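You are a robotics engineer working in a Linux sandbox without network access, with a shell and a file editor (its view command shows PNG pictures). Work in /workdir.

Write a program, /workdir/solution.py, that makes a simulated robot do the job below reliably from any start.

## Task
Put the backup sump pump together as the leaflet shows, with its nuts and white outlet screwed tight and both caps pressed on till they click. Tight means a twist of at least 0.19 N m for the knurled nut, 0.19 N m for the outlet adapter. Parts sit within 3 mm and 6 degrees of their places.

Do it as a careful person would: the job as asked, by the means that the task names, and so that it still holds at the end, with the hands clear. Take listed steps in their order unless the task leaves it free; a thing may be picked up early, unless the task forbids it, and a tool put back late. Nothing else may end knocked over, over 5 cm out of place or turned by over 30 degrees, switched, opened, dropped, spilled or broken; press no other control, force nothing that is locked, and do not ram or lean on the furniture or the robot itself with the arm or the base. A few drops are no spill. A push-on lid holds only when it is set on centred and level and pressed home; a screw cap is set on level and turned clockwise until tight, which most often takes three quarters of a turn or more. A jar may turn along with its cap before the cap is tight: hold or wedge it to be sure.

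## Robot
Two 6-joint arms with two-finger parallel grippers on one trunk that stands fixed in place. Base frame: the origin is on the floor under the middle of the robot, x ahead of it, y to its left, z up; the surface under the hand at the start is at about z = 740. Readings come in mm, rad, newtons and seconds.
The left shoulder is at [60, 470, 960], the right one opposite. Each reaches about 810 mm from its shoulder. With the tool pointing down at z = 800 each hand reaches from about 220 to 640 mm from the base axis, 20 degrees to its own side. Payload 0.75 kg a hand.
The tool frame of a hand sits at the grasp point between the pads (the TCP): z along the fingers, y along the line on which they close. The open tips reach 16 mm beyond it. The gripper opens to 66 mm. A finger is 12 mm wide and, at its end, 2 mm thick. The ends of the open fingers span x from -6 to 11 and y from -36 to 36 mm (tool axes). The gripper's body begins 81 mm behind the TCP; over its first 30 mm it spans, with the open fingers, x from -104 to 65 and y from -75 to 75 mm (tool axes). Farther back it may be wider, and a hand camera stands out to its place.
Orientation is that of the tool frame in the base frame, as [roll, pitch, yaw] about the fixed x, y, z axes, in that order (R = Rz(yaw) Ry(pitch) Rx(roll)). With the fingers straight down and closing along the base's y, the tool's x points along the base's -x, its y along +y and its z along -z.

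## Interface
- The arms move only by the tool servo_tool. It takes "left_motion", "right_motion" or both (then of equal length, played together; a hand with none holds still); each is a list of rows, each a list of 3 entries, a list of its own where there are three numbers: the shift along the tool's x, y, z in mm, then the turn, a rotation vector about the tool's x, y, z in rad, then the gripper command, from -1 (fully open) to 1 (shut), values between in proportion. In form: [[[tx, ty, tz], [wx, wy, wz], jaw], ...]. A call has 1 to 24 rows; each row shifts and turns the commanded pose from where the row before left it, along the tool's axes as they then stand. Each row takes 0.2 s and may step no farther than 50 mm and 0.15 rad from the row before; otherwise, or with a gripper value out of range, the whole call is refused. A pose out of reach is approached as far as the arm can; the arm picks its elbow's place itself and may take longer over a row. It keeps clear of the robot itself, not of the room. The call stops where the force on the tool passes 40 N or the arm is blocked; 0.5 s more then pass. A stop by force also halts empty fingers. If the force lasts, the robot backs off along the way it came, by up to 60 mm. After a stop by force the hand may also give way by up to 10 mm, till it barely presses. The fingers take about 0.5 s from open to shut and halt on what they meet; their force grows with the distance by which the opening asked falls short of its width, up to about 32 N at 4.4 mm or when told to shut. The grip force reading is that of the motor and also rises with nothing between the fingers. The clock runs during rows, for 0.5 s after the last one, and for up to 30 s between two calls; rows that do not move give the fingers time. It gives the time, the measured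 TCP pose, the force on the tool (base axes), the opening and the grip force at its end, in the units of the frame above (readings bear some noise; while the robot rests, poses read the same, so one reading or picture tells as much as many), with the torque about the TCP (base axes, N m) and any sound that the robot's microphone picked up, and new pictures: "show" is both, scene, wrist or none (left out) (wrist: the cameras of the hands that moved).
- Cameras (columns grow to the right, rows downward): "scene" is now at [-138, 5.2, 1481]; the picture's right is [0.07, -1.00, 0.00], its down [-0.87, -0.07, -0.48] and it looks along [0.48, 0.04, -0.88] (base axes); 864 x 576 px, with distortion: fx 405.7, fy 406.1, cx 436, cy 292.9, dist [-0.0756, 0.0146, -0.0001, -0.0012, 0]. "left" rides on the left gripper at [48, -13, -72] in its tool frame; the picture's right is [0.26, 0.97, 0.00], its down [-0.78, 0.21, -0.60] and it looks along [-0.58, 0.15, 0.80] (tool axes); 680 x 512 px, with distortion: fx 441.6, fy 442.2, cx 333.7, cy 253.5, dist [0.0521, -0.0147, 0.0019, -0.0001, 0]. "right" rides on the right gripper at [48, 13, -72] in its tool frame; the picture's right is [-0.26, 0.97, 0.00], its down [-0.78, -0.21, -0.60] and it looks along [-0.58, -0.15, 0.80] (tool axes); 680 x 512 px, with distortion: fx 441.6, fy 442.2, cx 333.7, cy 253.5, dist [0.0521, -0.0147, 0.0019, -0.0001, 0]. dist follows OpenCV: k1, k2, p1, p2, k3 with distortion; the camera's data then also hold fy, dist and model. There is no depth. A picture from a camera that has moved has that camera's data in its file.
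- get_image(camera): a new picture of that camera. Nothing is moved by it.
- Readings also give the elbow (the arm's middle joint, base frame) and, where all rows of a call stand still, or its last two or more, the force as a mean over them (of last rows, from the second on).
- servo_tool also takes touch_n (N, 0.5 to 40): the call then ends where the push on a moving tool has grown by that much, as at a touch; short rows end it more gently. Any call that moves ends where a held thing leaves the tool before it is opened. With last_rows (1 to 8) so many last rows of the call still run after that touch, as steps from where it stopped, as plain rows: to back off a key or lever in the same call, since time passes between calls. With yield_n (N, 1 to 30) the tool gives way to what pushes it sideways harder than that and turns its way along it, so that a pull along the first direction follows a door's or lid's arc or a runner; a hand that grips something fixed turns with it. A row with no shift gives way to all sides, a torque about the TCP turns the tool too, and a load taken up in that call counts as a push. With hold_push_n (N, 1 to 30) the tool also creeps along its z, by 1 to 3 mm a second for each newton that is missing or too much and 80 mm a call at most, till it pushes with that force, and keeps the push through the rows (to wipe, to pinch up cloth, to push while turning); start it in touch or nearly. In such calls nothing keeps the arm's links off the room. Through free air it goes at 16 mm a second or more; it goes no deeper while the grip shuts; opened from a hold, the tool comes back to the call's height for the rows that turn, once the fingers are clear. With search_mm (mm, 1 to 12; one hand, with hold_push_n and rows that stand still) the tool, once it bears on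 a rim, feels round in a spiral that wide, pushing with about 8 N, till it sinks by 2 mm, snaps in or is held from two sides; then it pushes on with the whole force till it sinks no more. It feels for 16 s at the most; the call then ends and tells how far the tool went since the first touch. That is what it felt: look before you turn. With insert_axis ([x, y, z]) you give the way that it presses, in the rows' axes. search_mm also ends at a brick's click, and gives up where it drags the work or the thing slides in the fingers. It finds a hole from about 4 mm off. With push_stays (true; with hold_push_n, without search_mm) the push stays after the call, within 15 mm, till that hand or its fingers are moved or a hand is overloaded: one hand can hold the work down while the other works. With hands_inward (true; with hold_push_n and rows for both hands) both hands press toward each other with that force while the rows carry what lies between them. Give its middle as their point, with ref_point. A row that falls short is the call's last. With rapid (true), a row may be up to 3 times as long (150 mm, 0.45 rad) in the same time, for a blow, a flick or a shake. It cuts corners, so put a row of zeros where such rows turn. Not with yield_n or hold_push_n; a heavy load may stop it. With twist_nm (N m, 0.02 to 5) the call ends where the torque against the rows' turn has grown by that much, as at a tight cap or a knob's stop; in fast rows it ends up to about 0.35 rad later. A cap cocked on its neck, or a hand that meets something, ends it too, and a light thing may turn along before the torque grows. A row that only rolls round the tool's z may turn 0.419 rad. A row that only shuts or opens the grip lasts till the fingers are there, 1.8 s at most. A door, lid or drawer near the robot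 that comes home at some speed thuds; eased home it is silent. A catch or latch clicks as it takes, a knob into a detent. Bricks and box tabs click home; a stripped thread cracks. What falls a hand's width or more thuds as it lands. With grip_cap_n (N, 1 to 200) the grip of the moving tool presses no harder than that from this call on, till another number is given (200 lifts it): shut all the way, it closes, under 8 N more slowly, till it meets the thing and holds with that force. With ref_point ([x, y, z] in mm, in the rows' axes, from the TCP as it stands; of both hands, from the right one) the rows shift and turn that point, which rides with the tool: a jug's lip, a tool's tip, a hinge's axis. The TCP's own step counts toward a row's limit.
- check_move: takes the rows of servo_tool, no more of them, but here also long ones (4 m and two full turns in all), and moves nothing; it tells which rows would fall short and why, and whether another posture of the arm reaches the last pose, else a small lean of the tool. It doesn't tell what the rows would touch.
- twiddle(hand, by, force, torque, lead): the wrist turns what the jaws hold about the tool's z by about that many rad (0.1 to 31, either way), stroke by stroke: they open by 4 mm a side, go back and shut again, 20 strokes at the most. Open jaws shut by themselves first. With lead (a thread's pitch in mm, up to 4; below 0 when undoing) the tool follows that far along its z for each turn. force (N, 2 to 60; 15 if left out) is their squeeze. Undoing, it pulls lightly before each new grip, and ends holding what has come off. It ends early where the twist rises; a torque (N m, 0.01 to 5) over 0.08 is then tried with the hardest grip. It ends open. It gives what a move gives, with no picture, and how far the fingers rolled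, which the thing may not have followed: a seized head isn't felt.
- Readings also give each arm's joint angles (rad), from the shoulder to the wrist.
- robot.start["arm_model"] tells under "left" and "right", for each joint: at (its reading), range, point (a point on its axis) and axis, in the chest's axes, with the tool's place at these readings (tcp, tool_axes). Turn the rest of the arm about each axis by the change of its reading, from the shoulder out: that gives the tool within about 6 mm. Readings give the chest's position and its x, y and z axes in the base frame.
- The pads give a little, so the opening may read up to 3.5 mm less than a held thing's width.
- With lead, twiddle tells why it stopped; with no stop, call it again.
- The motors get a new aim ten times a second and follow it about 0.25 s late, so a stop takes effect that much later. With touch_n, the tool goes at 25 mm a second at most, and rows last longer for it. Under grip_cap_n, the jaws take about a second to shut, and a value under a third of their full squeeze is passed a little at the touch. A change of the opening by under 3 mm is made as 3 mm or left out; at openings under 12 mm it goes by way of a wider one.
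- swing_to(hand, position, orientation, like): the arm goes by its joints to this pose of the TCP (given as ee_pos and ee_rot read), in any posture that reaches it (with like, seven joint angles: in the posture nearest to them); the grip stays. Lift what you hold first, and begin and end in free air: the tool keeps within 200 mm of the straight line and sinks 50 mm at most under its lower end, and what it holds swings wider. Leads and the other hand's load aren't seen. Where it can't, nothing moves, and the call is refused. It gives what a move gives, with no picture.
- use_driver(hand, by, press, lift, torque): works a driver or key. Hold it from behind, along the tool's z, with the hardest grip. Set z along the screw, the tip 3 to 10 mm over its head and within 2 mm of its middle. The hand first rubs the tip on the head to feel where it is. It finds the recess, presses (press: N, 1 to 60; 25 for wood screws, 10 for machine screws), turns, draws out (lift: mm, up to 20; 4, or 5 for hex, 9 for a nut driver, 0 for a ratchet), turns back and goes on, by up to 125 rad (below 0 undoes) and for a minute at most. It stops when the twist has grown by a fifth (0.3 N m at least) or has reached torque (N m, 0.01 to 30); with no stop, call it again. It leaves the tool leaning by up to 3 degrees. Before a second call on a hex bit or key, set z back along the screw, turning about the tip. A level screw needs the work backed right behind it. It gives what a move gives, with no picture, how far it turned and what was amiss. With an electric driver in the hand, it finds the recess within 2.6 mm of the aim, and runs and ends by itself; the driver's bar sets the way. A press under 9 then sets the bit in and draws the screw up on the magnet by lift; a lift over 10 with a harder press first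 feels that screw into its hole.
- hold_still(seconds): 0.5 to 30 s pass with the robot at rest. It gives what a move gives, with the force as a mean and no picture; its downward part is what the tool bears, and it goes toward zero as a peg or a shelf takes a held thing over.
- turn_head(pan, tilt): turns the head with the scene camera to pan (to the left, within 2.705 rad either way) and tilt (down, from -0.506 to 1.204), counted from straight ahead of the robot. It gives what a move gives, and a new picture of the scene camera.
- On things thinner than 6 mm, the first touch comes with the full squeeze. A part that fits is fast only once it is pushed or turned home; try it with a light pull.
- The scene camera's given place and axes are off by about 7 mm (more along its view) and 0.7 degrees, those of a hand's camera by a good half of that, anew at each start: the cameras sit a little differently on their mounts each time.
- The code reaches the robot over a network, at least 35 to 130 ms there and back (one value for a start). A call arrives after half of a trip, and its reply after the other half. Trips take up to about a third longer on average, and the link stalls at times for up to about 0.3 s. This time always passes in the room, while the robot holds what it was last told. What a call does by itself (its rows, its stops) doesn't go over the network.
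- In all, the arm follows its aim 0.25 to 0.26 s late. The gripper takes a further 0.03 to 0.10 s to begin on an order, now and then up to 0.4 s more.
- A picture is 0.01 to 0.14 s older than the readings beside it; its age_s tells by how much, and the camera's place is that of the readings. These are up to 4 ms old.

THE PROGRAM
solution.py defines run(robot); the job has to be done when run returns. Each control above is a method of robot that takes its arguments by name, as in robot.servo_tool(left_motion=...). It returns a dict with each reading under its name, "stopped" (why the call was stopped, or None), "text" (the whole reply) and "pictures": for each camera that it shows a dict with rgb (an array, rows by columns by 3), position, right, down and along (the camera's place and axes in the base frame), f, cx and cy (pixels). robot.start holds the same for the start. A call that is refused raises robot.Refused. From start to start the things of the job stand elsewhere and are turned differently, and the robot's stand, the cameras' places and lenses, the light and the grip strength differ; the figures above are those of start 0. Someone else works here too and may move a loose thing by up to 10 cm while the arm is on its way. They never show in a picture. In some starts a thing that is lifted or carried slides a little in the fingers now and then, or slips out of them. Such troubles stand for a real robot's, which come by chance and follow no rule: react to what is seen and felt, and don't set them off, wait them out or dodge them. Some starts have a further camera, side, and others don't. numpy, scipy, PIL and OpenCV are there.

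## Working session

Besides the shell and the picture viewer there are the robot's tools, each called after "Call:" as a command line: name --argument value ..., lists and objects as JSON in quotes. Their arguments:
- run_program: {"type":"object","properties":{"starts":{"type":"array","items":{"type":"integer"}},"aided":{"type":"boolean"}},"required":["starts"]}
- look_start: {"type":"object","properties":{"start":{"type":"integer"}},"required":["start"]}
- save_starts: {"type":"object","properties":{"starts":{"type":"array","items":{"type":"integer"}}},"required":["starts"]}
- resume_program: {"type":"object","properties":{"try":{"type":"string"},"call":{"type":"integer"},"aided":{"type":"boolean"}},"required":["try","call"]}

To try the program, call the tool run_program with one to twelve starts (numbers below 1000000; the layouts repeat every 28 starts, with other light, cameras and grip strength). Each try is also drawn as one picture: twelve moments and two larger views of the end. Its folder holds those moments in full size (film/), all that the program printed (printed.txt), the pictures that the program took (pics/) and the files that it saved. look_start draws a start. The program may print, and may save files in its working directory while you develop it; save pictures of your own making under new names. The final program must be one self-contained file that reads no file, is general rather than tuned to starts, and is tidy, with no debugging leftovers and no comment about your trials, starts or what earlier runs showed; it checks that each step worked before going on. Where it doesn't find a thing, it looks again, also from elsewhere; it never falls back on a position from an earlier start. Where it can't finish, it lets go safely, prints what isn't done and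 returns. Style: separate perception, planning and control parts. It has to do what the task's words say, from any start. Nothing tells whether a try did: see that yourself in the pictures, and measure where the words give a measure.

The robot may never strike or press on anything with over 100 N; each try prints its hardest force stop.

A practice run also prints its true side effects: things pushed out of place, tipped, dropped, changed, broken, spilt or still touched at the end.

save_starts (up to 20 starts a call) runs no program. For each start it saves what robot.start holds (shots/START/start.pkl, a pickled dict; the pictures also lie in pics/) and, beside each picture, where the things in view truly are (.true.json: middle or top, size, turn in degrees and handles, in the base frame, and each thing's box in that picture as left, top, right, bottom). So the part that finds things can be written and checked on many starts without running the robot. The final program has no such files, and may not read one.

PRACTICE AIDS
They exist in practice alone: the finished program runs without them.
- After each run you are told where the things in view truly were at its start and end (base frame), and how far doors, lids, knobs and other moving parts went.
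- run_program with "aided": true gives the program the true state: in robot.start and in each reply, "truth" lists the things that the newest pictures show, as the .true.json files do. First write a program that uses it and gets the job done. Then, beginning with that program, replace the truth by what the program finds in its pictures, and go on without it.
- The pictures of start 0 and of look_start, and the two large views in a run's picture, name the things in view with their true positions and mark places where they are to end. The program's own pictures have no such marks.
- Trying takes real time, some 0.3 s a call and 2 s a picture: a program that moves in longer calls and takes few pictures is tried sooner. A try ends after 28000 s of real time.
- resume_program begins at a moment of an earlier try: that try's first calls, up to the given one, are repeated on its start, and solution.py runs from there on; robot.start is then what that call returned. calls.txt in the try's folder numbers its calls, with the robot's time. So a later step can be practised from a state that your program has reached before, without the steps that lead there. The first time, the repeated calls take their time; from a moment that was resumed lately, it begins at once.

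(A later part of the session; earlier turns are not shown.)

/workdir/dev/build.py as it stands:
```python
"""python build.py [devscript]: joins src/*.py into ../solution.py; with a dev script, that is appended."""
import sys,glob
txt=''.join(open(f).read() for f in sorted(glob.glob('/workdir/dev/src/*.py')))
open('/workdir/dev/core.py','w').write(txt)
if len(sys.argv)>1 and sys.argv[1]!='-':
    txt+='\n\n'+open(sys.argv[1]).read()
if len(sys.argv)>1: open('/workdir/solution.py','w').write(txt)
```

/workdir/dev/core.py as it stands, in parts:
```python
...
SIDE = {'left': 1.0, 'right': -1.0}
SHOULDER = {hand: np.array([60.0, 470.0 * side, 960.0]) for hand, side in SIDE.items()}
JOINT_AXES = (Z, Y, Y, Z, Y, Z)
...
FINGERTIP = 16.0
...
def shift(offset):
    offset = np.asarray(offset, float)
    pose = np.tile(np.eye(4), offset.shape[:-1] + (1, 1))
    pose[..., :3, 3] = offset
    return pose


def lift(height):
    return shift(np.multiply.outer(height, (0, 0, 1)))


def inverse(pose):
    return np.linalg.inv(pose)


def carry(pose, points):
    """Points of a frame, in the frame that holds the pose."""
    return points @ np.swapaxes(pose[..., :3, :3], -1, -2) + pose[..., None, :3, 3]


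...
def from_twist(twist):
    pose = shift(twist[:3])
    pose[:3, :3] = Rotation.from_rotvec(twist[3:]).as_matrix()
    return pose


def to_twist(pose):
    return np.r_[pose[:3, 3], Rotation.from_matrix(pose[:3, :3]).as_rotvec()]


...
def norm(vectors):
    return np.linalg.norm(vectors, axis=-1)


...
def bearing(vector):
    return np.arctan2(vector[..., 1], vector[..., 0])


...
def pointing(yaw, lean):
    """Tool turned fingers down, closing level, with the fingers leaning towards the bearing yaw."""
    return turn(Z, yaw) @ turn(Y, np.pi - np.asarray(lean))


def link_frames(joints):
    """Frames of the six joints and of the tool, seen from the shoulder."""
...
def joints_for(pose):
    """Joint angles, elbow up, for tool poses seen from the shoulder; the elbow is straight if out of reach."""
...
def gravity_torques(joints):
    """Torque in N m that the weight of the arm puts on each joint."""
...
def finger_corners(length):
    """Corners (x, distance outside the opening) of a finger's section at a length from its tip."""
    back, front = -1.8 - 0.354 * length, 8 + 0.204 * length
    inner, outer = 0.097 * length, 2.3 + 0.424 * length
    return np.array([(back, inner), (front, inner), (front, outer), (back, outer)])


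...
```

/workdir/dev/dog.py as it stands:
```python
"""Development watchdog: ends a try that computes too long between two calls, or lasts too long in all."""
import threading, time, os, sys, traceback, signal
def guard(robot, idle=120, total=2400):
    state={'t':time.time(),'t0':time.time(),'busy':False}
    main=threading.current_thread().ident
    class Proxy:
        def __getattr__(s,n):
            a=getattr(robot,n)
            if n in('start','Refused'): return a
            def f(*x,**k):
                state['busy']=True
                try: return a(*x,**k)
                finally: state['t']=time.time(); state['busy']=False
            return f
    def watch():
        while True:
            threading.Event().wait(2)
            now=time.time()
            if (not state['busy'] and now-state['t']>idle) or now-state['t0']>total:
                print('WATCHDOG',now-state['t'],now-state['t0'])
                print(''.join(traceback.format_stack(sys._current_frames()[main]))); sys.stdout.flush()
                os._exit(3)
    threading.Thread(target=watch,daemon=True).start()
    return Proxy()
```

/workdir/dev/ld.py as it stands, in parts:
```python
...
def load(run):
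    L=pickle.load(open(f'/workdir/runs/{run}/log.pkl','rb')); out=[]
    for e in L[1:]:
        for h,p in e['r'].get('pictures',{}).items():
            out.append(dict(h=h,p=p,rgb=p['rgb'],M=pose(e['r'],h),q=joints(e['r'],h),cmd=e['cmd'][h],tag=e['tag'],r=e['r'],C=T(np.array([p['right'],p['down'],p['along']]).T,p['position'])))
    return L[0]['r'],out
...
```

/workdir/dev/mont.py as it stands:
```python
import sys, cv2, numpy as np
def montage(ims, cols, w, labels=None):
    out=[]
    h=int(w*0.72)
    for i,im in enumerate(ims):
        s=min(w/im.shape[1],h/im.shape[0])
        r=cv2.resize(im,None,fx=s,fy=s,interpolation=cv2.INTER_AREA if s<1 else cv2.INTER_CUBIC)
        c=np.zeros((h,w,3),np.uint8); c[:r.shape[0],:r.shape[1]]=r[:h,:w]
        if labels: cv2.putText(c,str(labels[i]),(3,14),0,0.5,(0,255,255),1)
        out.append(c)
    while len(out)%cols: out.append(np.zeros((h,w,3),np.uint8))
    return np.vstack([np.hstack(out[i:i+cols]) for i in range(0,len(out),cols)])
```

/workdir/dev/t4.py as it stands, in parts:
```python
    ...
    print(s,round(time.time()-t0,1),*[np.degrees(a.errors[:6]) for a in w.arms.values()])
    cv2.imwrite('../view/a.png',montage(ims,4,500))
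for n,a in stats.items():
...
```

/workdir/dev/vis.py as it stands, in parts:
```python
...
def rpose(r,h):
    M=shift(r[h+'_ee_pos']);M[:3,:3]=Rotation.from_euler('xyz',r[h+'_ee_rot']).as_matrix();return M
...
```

```bash
cd /workdir/dev; cat > t5.py <<'EOF'
import pickle,numpy as np,cv2
from core import *
try:
    import matplotlib; print('mpl')
except Exception as e: print(e)
W,H=330,170
im=np.full((6*H,4*W,3),255,np.uint8)
for c,(s,h) in enumerate(((3,'left'),(3,'right'),(9,'left'),(9,'right'))):
    L=pickle.load(open(f'../runs/016_start{s}/log.pkl','rb'))
    qc=np.degrees([e[1][h][0] for e in L]);q=np.degrees([e[1][h][1] for e in L])
    for j in range(6):
        lag=(q-qc)[:,j];d=np.sign(np.diff(qc[:,j],prepend=qc[0,j]))
        cv2.line(im,(c*W,j*H+H//2),(c*W+W-10,j*H+H//2),(180,180,180))
        for k in(-1,1): cv2.line(im,(c*W,j*H+H//2+k*35),(c*W+W-10,j*H+H//2+k*35),(225,225,225))
        for i in range(len(lag)): cv2.circle(im,(c*W+5+int(i*2.2),int(j*H+H//2-lag[i]*35)),1,{1:(0,0,255),-1:(255,0,0),0:(0,0,0)}[d[i]],-1)
        cv2.putText(im,f'q{j+1} {s}{h}',(c*W+5,j*H+15),0,.45,(0,0,0))
cv2.imwrite('../view/a.png',im)
EOF
python t5.py
```

```text
No module named 'matplotlib'
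```

View /workdir/view/a.png

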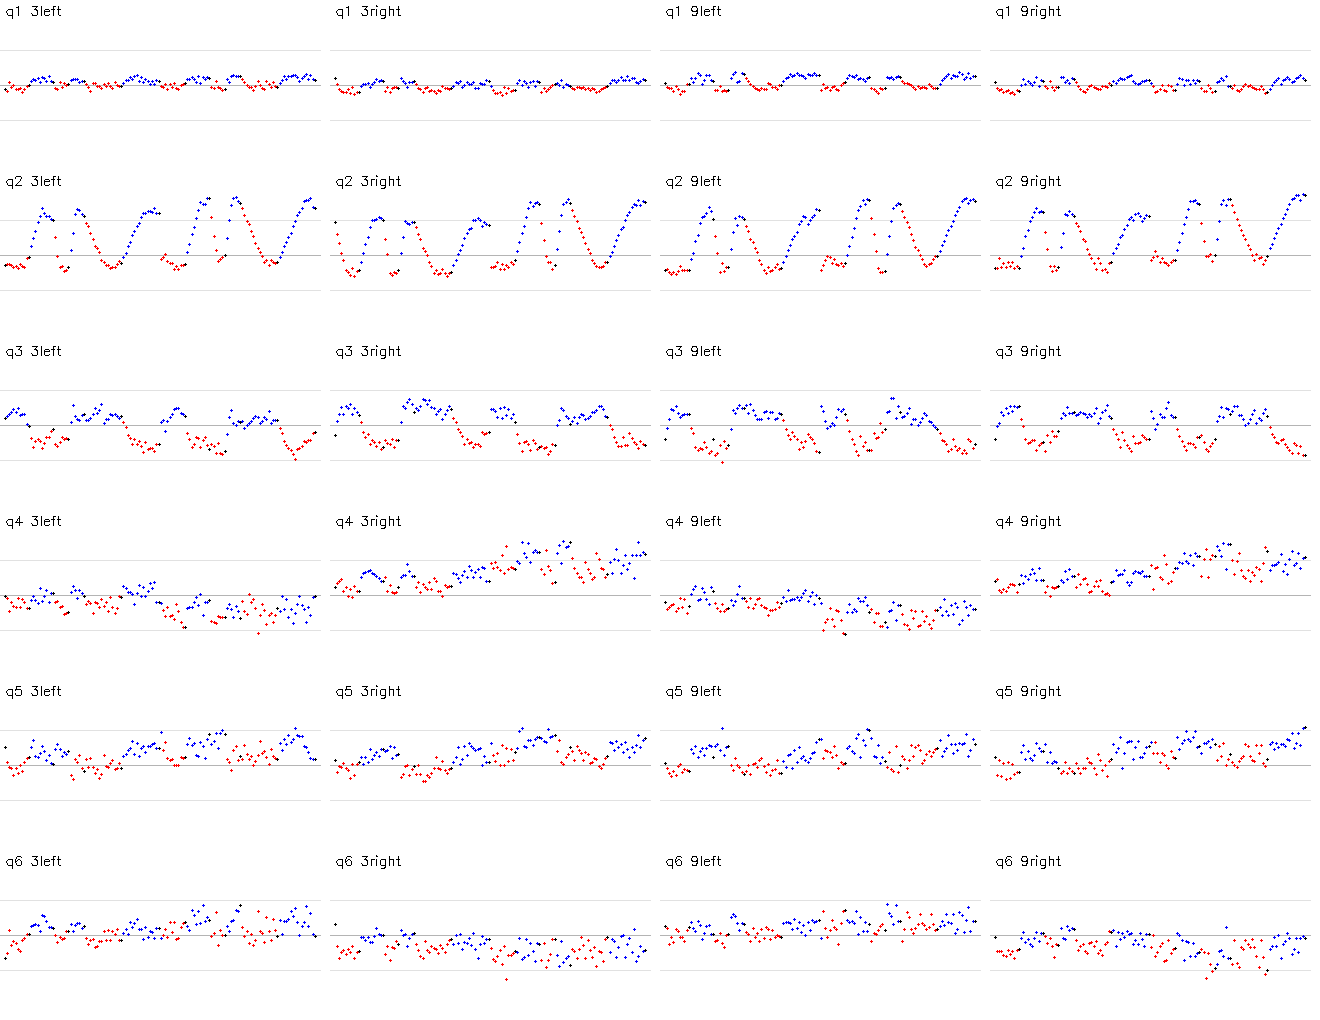

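```bash
cd /workdir/dev; cat > t6.py <<'EOF'
import pickle,numpy as np,cv2
from core import *
np.set_printoptions(precision=3,suppress=True,linewidth=200)
for c,(s,h) in enumerate(((3,'left'),(3,'right'),(9,'left'),(9,'right'))):
    L=pickle.load(open(f'../runs/016_start{s}/log.pkl','rb'))
    qc=np.degrees([e[1][h][0] for e in L]);q=np.degrees([e[1][h][1] for e in L]);J=np.degrees([e[1][h][2] for e in L])[:,[0,1,3,4,5,6]]
    sg=np.sign([np.corrcoef(q[:,j],J[:,j])[0,1] for j in range(6)]);d=q-J*sg
    print(s,h,sg,d.mean(0),d.std(0))
    if c==0:
        for i in range(40,75): print(L[i][0],qc[i]-qc[i-1],q[i]-q[i-1],(J[i]-J[i-1])*sg)
EOF
python t6.py
```

```text
3 left [-1.  1.  1. -1.  1. -1.] [ 0.006 -0.119  0.129 -0.007 -0.045 -0.039] [0.035 0.051 0.061 0.069 0.066 0.075]
step0 [ 0.09  0.15 -0.15  0.3   0.3   0.3 ] [ 0.316 -0.017 -0.033  0.011  0.047  0.313] [ 0.401  0.     0.    -0.     0.     0.286]
step0 [ 0.09  0.15 -0.15  0.3   0.3   0.3 ] [ 0.088 -0.056  0.017  0.612  0.138  0.076] [-0.    -0.115 -0.115  0.688  0.172  0.115]
step0 [ 0.09  0.15 -0.15  0.3   0.3   0.3 ] [-0.012  0.102 -0.295  0.259  0.408  0.321] [-0.     0.    -0.115  0.229  0.344  0.286]
step0 [ 0.09  0.15 -0.15  0.3   0.3   0.3 ] [ 0.096  0.04  -0.059  0.202  0.058  0.439] [ 0.057  0.    -0.115  0.172  0.     0.516]
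step0 [ 0.09  0.15 -0.15  0.3   0.3   0.3 ] [ 0.036 -0.099 -0.002  0.51   0.414  0.302] [-0.     0.    -0.057  0.516  0.573  0.401]
step0 [ 0.09  0.15 -0.15  0.3   0.3   0.3 ] [ 0.193  0.109 -0.668  0.095  0.82   0.599] [ 0.344  0.115 -0.63  -0.     0.688  0.63 ]
step0 [ 0.09  0.15 -0.15  0.3   0.3   0.3 ] [ 0.052  0.061 -0.044  0.428  0.013  0.05 ] [-0.     0.115 -0.115  0.516  0.115 -0.   ]
step0 [ 0.09  0.15 -0.15  0.3   0.3   0.3 ] [ 0.177  0.152 -0.153  0.047  0.26   0.576] [ 0.172  0.172 -0.172  0.115  0.286  0.458]
step0 [ 0.09  0.15 -0.15  0.3   0.3   0.3 ] [ 0.011  0.067 -0.004  0.697  0.403  0.019] [-0.     0.115  0.     0.688  0.344  0.115]
step0 [ 0.09  0.15 -0.15  0.3   0.3   0.3 ] [ 0.015  0.182 -0.194  0.004  0.385  0.55 ] [-0.     0.115 -0.172 -0.     0.344  0.516]
step0 [ 0.09  0.15 -0.15  0.3   0.3   0.3 ] [ 0.256  0.136 -0.108  0.146  0.063  0.222] [0.286 0.057 0.    0.115 0.    0.172]
step0 [ 0.09  0.15 -0.15  0.3   0.3   0.3 ] [ 0.019  0.231 -0.215  0.427  0.323  0.447] [-0.     0.229 -0.115  0.401  0.344  0.516]
step0 [ 0.09  0.15 -0.15  0.3   0.3   0.3 ] [ 0.044  0.236 -0.202  0.641  0.425 -0.025] [-0.     0.172 -0.286  0.688  0.401 -0.   ]
wait [0. 0. 0. 0. 0. 0.] [ 0.002 -0.049  0.073 -0.009 -0.137 -0.006] [-0.     0.     0.    -0.115  0.    -0.   ]
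step0 [-0.09 -0.15  0.15 -0.3  -0.3  -0.3 ] [ 0.011  0.015 -0.044 -0.009  0.037 -0.098] [-0.  0.  0. -0.  0. -0.]
step0 [-0.09 -0.15  0.15 -0.3  -0.3  -0.3 ] [-0.006 -0.027  0.012 -0.337 -0.23  -0.169] [-0.     0.     0.    -0.286 -0.229 -0.286]
step0 [-0.09 -0.15  0.15 -0.3  -0.3  -0.3 ] [-0.088  0.042 -0.08  -0.419 -0.185 -0.454] [-0.057  0.     0.    -0.401 -0.172 -0.401]
step0 [-0.09 -0.15  0.15 -0.3  -0.3  -0.3 ] [-0.021 -0.03   0.065 -0.313 -0.242  0.043] [-0.     0.     0.    -0.286 -0.229 -0.   ]
step0 [-0.09 -0.15  0.15 -0.3  -0.3  -0.3 ] [-0.135  0.043 -0.005 -0.342 -0.102 -0.455] [-0.115  0.     0.    -0.401 -0.115 -0.516]
step0 [-0.09 -0.15  0.15 -0.3  -0.3  -0.3 ] [-0.013 -0.02   0.276 -0.579 -0.667 -0.181] [-0.     0.     0.286 -0.516 -0.688 -0.172]
step0 [-0.09 -0.15  0.15 -0.3  -0.3  -0.3 ] [-0.067 -0.013  0.022 -0.012 -0.    -0.178] [-0.115  0.     0.    -0.     0.    -0.115]
step0 [-0.09 -0.15  0.15 -0.3  -0.3  -0.3 ] [-0.242 -0.061  0.238 -0.06  -0.666 -0.597] [-0.172  0.     0.172 -0.229 -0.688 -0.688]
step0 [-0.09 -0.15  0.15 -0.3  -0.3  -0.3 ] [ 0.007  0.005 -0.007 -0.626 -0.071 -0.279] [-0.     0.     0.    -0.458 -0.115 -0.229]
step0 [-0.09 -0.15  0.15 -0.3  -0.3  -0.3 ] [-0.21  -0.012 -0.011 -0.043 -0.243 -0.606] [-0.229  0.     0.    -0.229 -0.286 -0.573]
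step0 [-0.09 -0.15  0.15 -0.3  -0.3  -0.3 ] [-0.03  -0.171  0.421 -0.547 -0.461  0.057] [-0.    -0.057  0.286 -0.516 -0.286 -0.   ]
step0 [-0.09 -0.15  0.15 -0.3  -0.3  -0.3 ] [-0.13  -0.094 -0.04  -0.157 -0.134 -0.602] [-0.172 -0.229  0.115 -0.057 -0.229 -0.516]
step0 [-0.09 -0.15  0.15 -0.3  -0.3  -0.3 ] [-0.176 -0.144  0.164 -0.07  -0.302 -0.104] [-0.229 -0.115  0.115 -0.115 -0.286 -0.115]
step0 [-0.09 -0.15  0.15 -0.3  -0.3  -0.3 ] [-0.016 -0.186  0.147 -0.441 -0.234 -0.345] [-0.    -0.172  0.172 -0.516 -0.172 -0.401]
step0 [-0.09 -0.15  0.15 -0.3  -0.3  -0.3 ] [-0.161 -0.034  0.09  -0.137 -0.278 -0.466] [-0.172 -0.115  0.115 -0.    -0.401 -0.516]
step0 [-0.09 -0.15  0.15 -0.3  -0.3  -0.3 ] [ 0.008 -0.27   0.325 -0.863 -0.452 -0.011] [-0.    -0.172  0.286 -0.859 -0.344  0.115]
wait [0. 0. 0. 0. 0. 0.] [-0.008 -0.021  0.014 -0.     0.007 -0.008] [-0.  0.  0. -0.  0. -0.]
big [ 10.305   9.899  -9.382  -0.    -34.894  -0.   ] [ 10.155   8.587  -8.75   -0.015 -34.446  -0.274] [ 10.199   8.594  -8.766  -0.    -34.377  -0.401]
step1 [ 0.15  0.25 -0.25  0.5   0.5   0.5 ] [ 0.107  0.315 -0.207  0.274  0.005  0.588] [ 0.057  0.286 -0.229  0.286  0.     0.63 ]
step1 [ 0.15  0.25 -0.25  0.5   0.5   0.5 ] [ 0.236  0.329 -0.542  0.344  0.713  0.652] [ 0.229  0.286 -0.458  0.172  0.688  0.802]
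step1 [ 0.15  0.25 -0.25  0.5   0.5   0.5 ] [0.009 0.055 0.019 0.767 0.062 0.274] [-0.     0.115 -0.115  0.917  0.115  0.172]
3 right [1. 1. 1. 1. 1. 1.] [-0.    -0.128  0.13  -0.003 -0.045  0.044] [0.039 0.043 0.065 0.071 0.065 0.087]
9 left [-1.  1.  1. -1.  1. -1.] [ 0.007 -0.122  0.136 -0.011 -0.054 -0.04 ] [0.04  0.045 0.07  0.07  0.067 0.075]
9 right [1. 1. 1. 1. 1. 1.] [ 0.007 -0.128  0.137  0.002 -0.048  0.052] [0.039 0.045 0.068 0.077 0.067 0.083]
```

```bash
cd /workdir/dev; cat > x2.py <<'EOF'
import sys,pickle; sys.path.insert(0,'/workdir/dev')
from dog import guard
def run(robot):
    robot=guard(robot,total=1200);np.set_printoptions(precision=2,suppress=True,linewidth=200)
    def rp(r,h):
        M=shift(r[h+'_ee_pos']);M[:3,:3]=Rotation.from_euler('xyz',r[h+'_ee_rot']).as_matrix();return M
    aim={h:rp(robot.start,h) for h in SIDE};rng=np.random.default_rng(1);log=[]
    def go(goal,n=None,still=0):
        rows={}
        n=n or int(max(max(norm(goal[h][:3,3]-aim[h][:3,3])/40,norm(to_twist(inverse(aim[h])@goal[h])[3:])/.12) for h in SIDE))+1
        for h in SIDE:
            t=to_twist(inverse(aim[h])@goal[h]);P=[aim[h]@from_twist(t*min(i/n,1)) for i in range(n+1+still)]
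            rows[h]=[[t[:3].tolist(),t[3:].tolist(),-1] for t in (to_twist(inverse(a)@b) for a,b in zip(P,P[1:]))];aim[h]=goal[h].copy()
        r=robot.servo_tool(**{h+'_motion':rows[h] for h in SIDE})
        return {h:to_twist(inverse(aim[h])@rp(r,h)) for h in SIDE}
    base={h:shift((420,200*SIDE[h],930))@pointing(bearing(np.array([420,200*SIDE[h],0])-SHOULDER[h]),0) for h in SIDE}
    go(base)
    for name,n,jit,still in (('fast same',1,0,0),('fast jit',1,1.5,0),('3 rows jit',3,1.5,0),('slow same',12,0,0),('slow jit',12,1.5,0),('fast jit still',1,1.5,4)):
        E=[]
        for k in range(8):
            b={h:shift(rng.normal(size=3)*jit)@base[h] for h in SIDE}
            go({h:lift(45)@b[h] for h in SIDE},n=2);go({h:lift(12)@b[h] for h in SIDE},n=2)
            e=go(b,n=n,still=still);E.append([e[h] for h in SIDE])
        E=np.array(E);E[...,3:]*=57.3
        print(name,E.mean(0).ravel());print('   sd',E.std(0).ravel())
EOF
python build.py x2.py
```

```text
(no output)
```

Call:
run_program --starts '[3]' --aided true

```text
start 3: the program ran to its end; ended at 181 s after 145 calls; force stops 0; side effects: none; picture: runs/017_start3/film.png
truly, at the start (base frame, mm): pump housing middle [414.0, 80.0, 782.0], turned -94.0 degrees; impeller shaft middle [540.0, -95.0, 782.0], turned -90.0 degrees; impeller middle [380.0, 580.0, 766.0], turned 141.0 degrees; seal ring middle [328.0, 386.0, 755.0], turned -86.0 degrees; pump motor middle [487.0, 347.0, 776.0], turned 168.0 degrees; check poppet middle [587.0, -158.0, 759.0], turned -55.0 degrees; riser pipe middle [303.0, -105.0, 780.0], turned 96.0 degrees; float rod middle [540.0, -215.0, 811.0], turned -90.0 degrees; float bumper middle [344.0, -283.0, 747.0], turned 70.0 degrees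; float middle [643.0, -269.0, 765.0], turned 157.0 degrees; knurled nut middle [291.0, 170.0, 748.0], turned -72.0 degrees; knurled nut middle [449.0, -136.0, 748.0], turned -175.0 degrees; knurled nut middle [532.0, 209.0, 748.0], turned -113.0 degrees; terminal cap middle [603.0, 490.0, 750.0], turned -108.0 degrees; outlet adapter middle [347.0, -176.0, 763.0], turned -57.0 degrees; float stop middle [238.0, 66.0, 749.0], turned 77.0 degrees
truly, at the end (base frame, mm): pump housing middle [414.0, 80.0, 782.0], turned -94.0 degrees; impeller shaft middle [540.0, -95.0, 782.0], turned -90.0 degrees; impeller middle [380.0, 580.0, 766.0], turned 141.0 degrees; seal ring middle [328.0, 386.0, 755.0], turned -86.0 degrees; pump motor middle [487.0, 347.0, 776.0], turned 168.0 degrees; check poppet middle [587.0, -158.0, 759.0], turned -55.0 degrees; riser pipe middle [303.0, -105.0, 780.0], turned 96.0 degrees; float rod middle [540.0, -215.0, 811.0], turned -90.0 degrees; float bumper middle [344.0, -283.0, 747.0], turned 70.0 degrees; float middle [643.0, -269.0, 765.0], turned 157.0 degrees; knurled nut middle [291.0, 170.0, 748.0], turned -72.0 degrees; knurled nut middle [449.0, -136.0, 748.0], turned -175.0 degrees; knurled nut middle [532.0, 209.0, 748.0], turned -113.0 degrees; terminal cap middle [603.0, 490.0, 750.0], turned -108.0 degrees; outlet adapter middle [347.0, -176.0, 763.0], turned -57.0 degrees; float stop middle [238.0, 66.0, 749.0], turned 77.0 degrees
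fast same [-1.15 -0.79 -4.92  0.13 -0.4   0.13 -1.4  -0.22 -6.25 -0.3  -0.69  0.16]
   sd [0.49 0.19 0.32 0.06 0.   0.02 0.38 0.17 0.34 0.03 0.   0.  ]
fast jit [-1.51 -0.67 -5.04  0.21 -0.4   0.19 -1.39  0.28 -5.94 -0.37 -0.65  0.16]
   sd [0.51 0.59 0.36 0.   0.   0.06 0.42 0.74 0.43 0.04 0.05 0.  ]
3 rows jit [-2.   -0.41 -4.78  0.21 -0.43  0.18 -1.67  0.24 -5.85 -0.38 -0.68  0.19]
   sd [0.29 0.44 0.39 0.   0.05 0.06 0.31 0.5  0.26 0.02 0.04 0.05]
slow same [-2.04 -0.86 -4.59  0.21 -0.4   0.13 -1.24  0.15 -5.37 -0.41 -0.64  0.16]
   sd [0.29 0.21 0.17 0.   0.   0.04 0.36 0.22 0.35 0.03 0.05 0.  ]
slow jit [-1.8  -0.91 -4.38  0.21 -0.42  0.13 -1.57  0.83 -5.47 -0.38 -0.62  0.14]
   sd [0.4  0.45 0.32 0.   0.07 0.04 0.35 0.44 0.32 0.02 0.04 0.05]
fast jit still [-1.43 -0.71 -4.62  0.21 -0.42  0.16 -1.1   0.57 -4.71 -0.4  -0.6   0.21]
   sd [0.34 0.48 0.44 0.   0.04 0.06 0.26 0.47 0.31 0.03 0.05 0.06]
```

```bash
cd /workdir/dev; df -h /workdir | tail -1; ls ../runs/015_start1/pics | head -5; cat ../runs/017_start3/calls.txt | head -5; cat > t7.py <<'EOF'
import pickle,numpy as np,cv2,collections
from core import *
np.set_printoptions(precision=2,suppress=True,linewidth=200)
for c,(s,h) in enumerate(((3,'left'),(3,'right'),(9,'left'),(9,'right'))):
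    L=pickle.load(open(f'../runs/016_start{s}/log.pkl','rb'))
    qc=np.array([e[1][h][0] for e in L]);q=np.array([e[1][h][1] for e in L]);tag=np.array([e[0] for e in L])
    dq=np.diff(q,axis=0,prepend=q[:1]);dc=np.diff(qc,axis=0,prepend=qc[:1])
    for p in '01':
        m=tag=='step'+p;up=[];dn=[]
        for j in range(6):
            mv=(np.abs(dq[:,j]+np.roll(dq[:,j],1))>0.6*np.abs(2*dc[:,j]))&m&(dc[:,j]*np.roll(dc[:,j],2)>0)
            up.append(np.degrees(np.median((q-qc)[mv&(dc[:,j]>0),j])));dn.append(np.degrees(np.median((q-qc)[mv&(dc[:,j]<0),j])))
        up,dn=np.array(up),np.array(dn)
        print(s,h,p,'mid',(up+dn)/2,'half',(dn-up)/2,'tau',gravity_torques(q[m].mean(0)))
P=pickle.load(open('../runs/015_start1/probe.pkl','rb'))
print(collections.Counter(t[:150] for _,t in P).most_common(4))
print(pickle.load(open('../shots/3/start.pkl','rb'))['text'][:1500])
EOF
python t7.py
```

```text
/dev/vda        252G  2.5G   79G   4% /
000_left.json
000_left.png
000_right.json
000_right.png
000_scene.json
1 1.8 s servo_tool
2 2.8 s servo_tool
3 3.8 s servo_tool
4 4.6 s servo_tool
5 5.6 s servo_tool
3 left 0 mid [ 0.05  0.43 -0.1  -0.15  0.17  0.03] half [0.07 0.76 0.36 0.18 0.2  0.18] tau [ 0.    7.65  3.9  -0.04 -0.04  0.  ]
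3 left 1 mid [ 0.11  0.65 -0.21 -0.49  0.42  0.25] half [0.12 0.89 0.32 0.08 0.21 0.15] tau [ 0.    9.1   4.41 -0.02  0.49  0.  ]
3 right 0 mid [-0.06  0.22 -0.01  0.38  0.07 -0.28] half [0.07 0.74 0.5  0.19 0.19 0.13] tau [ 0.    7.63  3.91 -0.04 -0.04  0.  ]
3 right 1 mid [-0.02  0.58 -0.14  0.93  0.38 -0.55] half [ 0.1   0.91  0.39  0.19  0.18 -0.07] tau [ 0.    9.09  4.41 -0.03  0.48  0.  ]
9 left 0 mid [ 0.06  0.32 -0.12 -0.22  0.15  0.12] half [0.18 0.76 0.42 0.15 0.21 0.15] tau [ 0.    7.64  3.91 -0.03 -0.04  0.  ]
9 left 1 mid [ 0.07  0.64 -0.21 -0.54  0.38  0.33] half [0.14 0.88 0.31 0.13 0.08 0.02] tau [ 0.    9.09  4.41 -0.02  0.49  0.  ]
9 right 0 mid [-0.02  0.42 -0.05  0.39  0.09 -0.26] half [0.11 0.75 0.38 0.18 0.15 0.17] tau [ 0.    7.64  3.9  -0.04 -0.04  0.  ]
9 right 1 mid [ 0.02  0.71 -0.18  0.85  0.44 -0.41] half [ 0.1   0.85  0.38  0.07  0.19 -0.02] tau [ 0.    9.1   4.41 -0.03  0.48  0.  ]
[('every row is in reach', 102), ("left hand would fall short: row 1 (row 1: the arm would meet the robot's body; short by 5.0 mm and 0.017 rad; no clear posture reaches the last pose f", 2), ("left hand would fall short: row 1 (row 1: the arm would meet the robot's body; short by 45.0 mm and 0.07 rad; no clear posture reaches the last pose f", 1), ('left hand would fall short: row 1 (row 1: joint 6 at its end (1 is at the shoulder); short by 46.0 mm and 0.419 rad; another posture of the arm reache', 1)]
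clock: 0.0
left_ee_pos: [347.1, 232.5, 1051.9]
left_ee_rot: [3.131, -0.012, 3.138]
left_ft_force: [0.1, 0.5, 0.6]
left_moment: [-0.03, -0.04, 0.0]
left_gripper_width: 66.0
left_finger_force: 0.1
left_joint angles: [0.691, 0.054, 0.0, 1.532, 0.002, 1.571, 0.686]
left_elbow: [118.0, 421.9, 1255.9]
right_ee_pos: [346.8, -63.8, 1014.6]
right_ee_rot: [-3.126, -0.008, -3.14]
right_ft_force: [-0.2, 0.3, 0.1]
right_moment: [0.0, 0.0, -0.01]
right_gripper_width: 66.0
right_finger_force: 0.0
right_joint angles: [0.956, 0.525, 0.0, 0.962, 0.0, 1.672, 0.953]
right_elbow: [176.2, -305.0, 1189.9]
chest position: [0.0, 0.1, 960.1]
chest axes: [[1.0, -0.0002, 0.0], [0.0002, 1.0, 0.0], [0.0, 0.0, 1.0]]
head pan, tilt: [0.4, 1.002]
```

```bash
cd /workdir/dev; cat > t8.py <<'EOF'
import pickle,numpy as np
from core import *
np.set_printoptions(precision=1,suppress=True,linewidth=200)
def hand_spheres(hand,width):
    spheres = []
    for side in (-1, 1):
        for length in (1.5, 5, 9.5, 15, 22, 30, 40, 52, 66):
            (back, inner), _, (front, outer), _ = finger_corners(length)
            radius = (outer - inner) / 2
            spheres += [(x, side * (width/2 + inner + radius), FINGERTIP - length, radius) for x in np.linspace(back + 0.8*radius, front - 0.8*radius, 3)]
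        spheres += [(x, side*(width/2+21), -64, 15) for x in (-18, 0, 18)]
    spheres += [(x, y, -97, 18) for x in (-8, 8) for y in np.linspace(-63, 63, 6)]
    spheres += [(55, -13*SIDE[hand], -88, 15), (-82, 0, -125, 30), (-45,0,-125,22), (0,0,-130,33), (0,0,-165,33), (0,0,-200,38)]
    return np.array(spheres)
S=hand_spheres('left',66)
P=pickle.load(open('../runs/015_start1/probe.pkl','rb'));out=[]
for M,t in P:
    c=carry(M,S[:,:3]);d=np.c_[c[:,0]-160,c[:,2]-870];sd=norm(d.clip(0))+d.max(1).clip(None,0)-S[:,3]
    out.append((sd.min(),M[:3,3],c[sd.argmin()],t[30:110] if 'every' not in t else 'ok'))
for o in sorted(out,key=lambda o:o[0])[:40]: print(round(o[0]),*o[1:])
EOF
python t8.py
```

```text
-58 [193.9 399.6 783. ] [115.3 346.3 827. ] w 1 (row 1: the arm would meet the robot's body; short by 67.0 mm and 0.14 rad; 
-37 [191.4 219.  761.8] [137.6 237.6 825.8] w 1 (row 1: the arm would meet the robot's body; short by 62.0 mm and 0.227 rad;
-26 [200.3 147.8 836.2] [111.1 197.4 858.9] w 1 (row 1: the arm would meet the robot's body; short by 5.0 mm and 0.017 rad; 
-16 [190.9 432.7 851.5] [148.4 445.7 860. ] w 1 (row 1: the arm would meet the robot's body; short by 45.0 mm and 0.122 rad;
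-13 [207.8 435.7 792. ] [162.1 503.6 874.1] w 1 (row 1: the arm would meet the robot's body; short by 53.0 mm and 0.14 rad; 
-13 [194.   74.6 850.6] [152.8  90.6 860.2] ok
-11 [229.5 556.1 812.6] [164.3 539.6 865.6] w 1 (row 1: the arm would meet the robot's body; short by 38.0 mm and 0.017 rad;
-10 [191.7 427.8 857.5] [154.5 445.4 859.9] w 1 (row 1: the arm would meet the robot's body; short by 38.0 mm and 0.105 rad;
-6 [214.6 517.9 831.2] [164.1 516.2 864.9] w 1 (row 1: the arm would meet the robot's body; short by 45.0 mm and 0.07 rad; 
-4 [223.8 532.9 783.9] [171.3 553.8 848.2] w 1 (row 1: the arm would meet the robot's body; short by 32.0 mm and 0.105 rad;
-3 [220.4  45.1 832.7] [163.8  33.8 877.9] ok
1 [210.6 168.5 859.6] [162.9 199.8 880.4] ok
2 [217.9 259.4 826.8] [171.7 285.4 877.5] ok
5 [237.6 181.9 831.9] [172.7 199.1 884.9] ok
5 [195.7 116.4 891.8] [163.4 129.  875.8] ok
6 [274.9 115.  767.6] [180.5  98.6 809.5] ok
7 [211.  270.2 869.4] [170.9 265.  873.9] ok
8 [201.4 525.1 891.3] [166.8 523.2 877. ] w 1 (row 1: the arm would meet the robot's body; short by 5.0 mm and 0.017 rad; 
9 [253.3 236.8 784.8] [186.9 196.  870.7] ok
10 [206.4 148.4 871. ] [171.8 112.3 883.7] ok
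11 [271.  118.3 871.2] [169.2 112.1 894.3] ok
11 [231.4 344.6 771.5] [174.2 331.6 909. ] ok
14 [261.8 557.5 759.9] [192.2 554.8 852.6] ok
16 [252.7 244.  796. ] [191.7 293.  881.5] ok
16 [242.4 283.9 782.5] [192.8 245.1 879.8] ok
17 [213.9 235.  863. ] [181.6 199.6 882.1] ok
19 [244.8  44.2 821.4] [176.8  61.  899.1] ok
19 [238.2 597.  797.4] [196.2 668.4 878.5] ok
22 [215.6 577.8 870.1] [181.3 533.7 893.9] ok
22 [283.6 257.6 770.5] [200.4 246.4 850.4] ok
23 [248.  368.5 854.1] [180.7 392.6 901.3] ok
24 [234.8 112.5 850.9] [191.3 122.6 876.8] ok
25 [262.8 277.7 793. ] [202.6 331.7 876.1] ok
26 [217.2 315.6 828.5] [187.  335.7 819.1] ok
26 [235.9 105.2 851.2] [192.   82.4 886.5] ok
27 [246.6 119.1 763.6] [201.7  80.9 850. ] ok
27 [283.  396.2 762.7] [205.4 426.1 843.5] ok
31 [213.4 237.3 886.5] [189.5 270.9 889.3] ok
31 [242.8 425.1 784.6] [206.1 467.9 849.1] ok
31 [257.9 425.2 797.6] [206.2 401.  861.4] ok
```

```bash
cd /workdir/dev; cat > t9.py <<'EOF'
from vis import *
import glob
A=[]
for f in glob.glob('../runs/01[0-4]*/log.pkl'):
    for e in pickle.load(open(f,'rb')):
        r=e['r']
        if r.get('stopped') or 'left_ee_pos' not in r: continue
        for h in SIDE:
            q=joints_for(shift(-SHOULDER[h])@rpose(r,h));qc=joints_for(shift(-SHOULDER[h])@e['cmd'][h]);fr=link_frames(q);tcp=fr[6][:3,3]
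            F=np.array(r[h+'_ft_force']);M=np.array(r[h+'_moment'])
            tau=[f[:3,a]@(np.cross(tcp-f[:3,3],F)/1e3+M) for f,a in zip(fr,JOINT_AXES)]
            if np.abs(q-qc).max()<.2 and q[4]>.4 and q[2]>.45:A.append(np.r_[q-qc,tau,gravity_torques(q),norm(F)])
A=np.array(A);print(len(A),(A[:,-1]>18).sum())
for j in range(6):
    B=np.c_[A[:,6+j],A[:,12+j],np.ones(len(A))];w=np.ones(len(A))
    for it in range(10):
        c=np.linalg.lstsq(B*w[:,None],A[:,j]*w,rcond=None)[0];res=A[:,j]-B@c;w=1/np.sqrt(1+(res/.004)**2)
    print(j,'k',1/c[0],'sag deg/Nm',np.degrees(c[1]),'c',np.degrees(c[2]),'res',np.degrees(np.median(np.abs(res))),'range',np.percentile(A[:,6+j],[1,99]))
EOF
python t9.py
```

```text
228 7
0 k -2240.7248809507946 sag deg/Nm 0.0 c 0.035927702365948916 res 0.179636430271521 range [-0.5  4.9]
1 k 359.3901294983575 sag deg/Nm -0.021132326749712205 c 0.2959732693912563 res 0.16539898697453537 range [-5.72  2.6 ]
2 k -883.1857520375852 sag deg/Nm -1.0916986767828674 c 4.506432716204259 res 0.35937454784050915 range [-4.74  3.41]
3 k 106.78069950394763 sag deg/Nm 0.912714293534654 c -0.04046225752544547 res 0.35218793860854564 range [-0.33  1.09]
4 k 195.2966753877916 sag deg/Nm 0.8300510446067706 c -0.03767699891224822 res 0.1758639372991954 range [-3.68  2.94]
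5 k 13.548790614560973 sag deg/Nm 0.0 c 0.19150288703452395 res 0.3519813583918614 range [-0.06  0.65]
```

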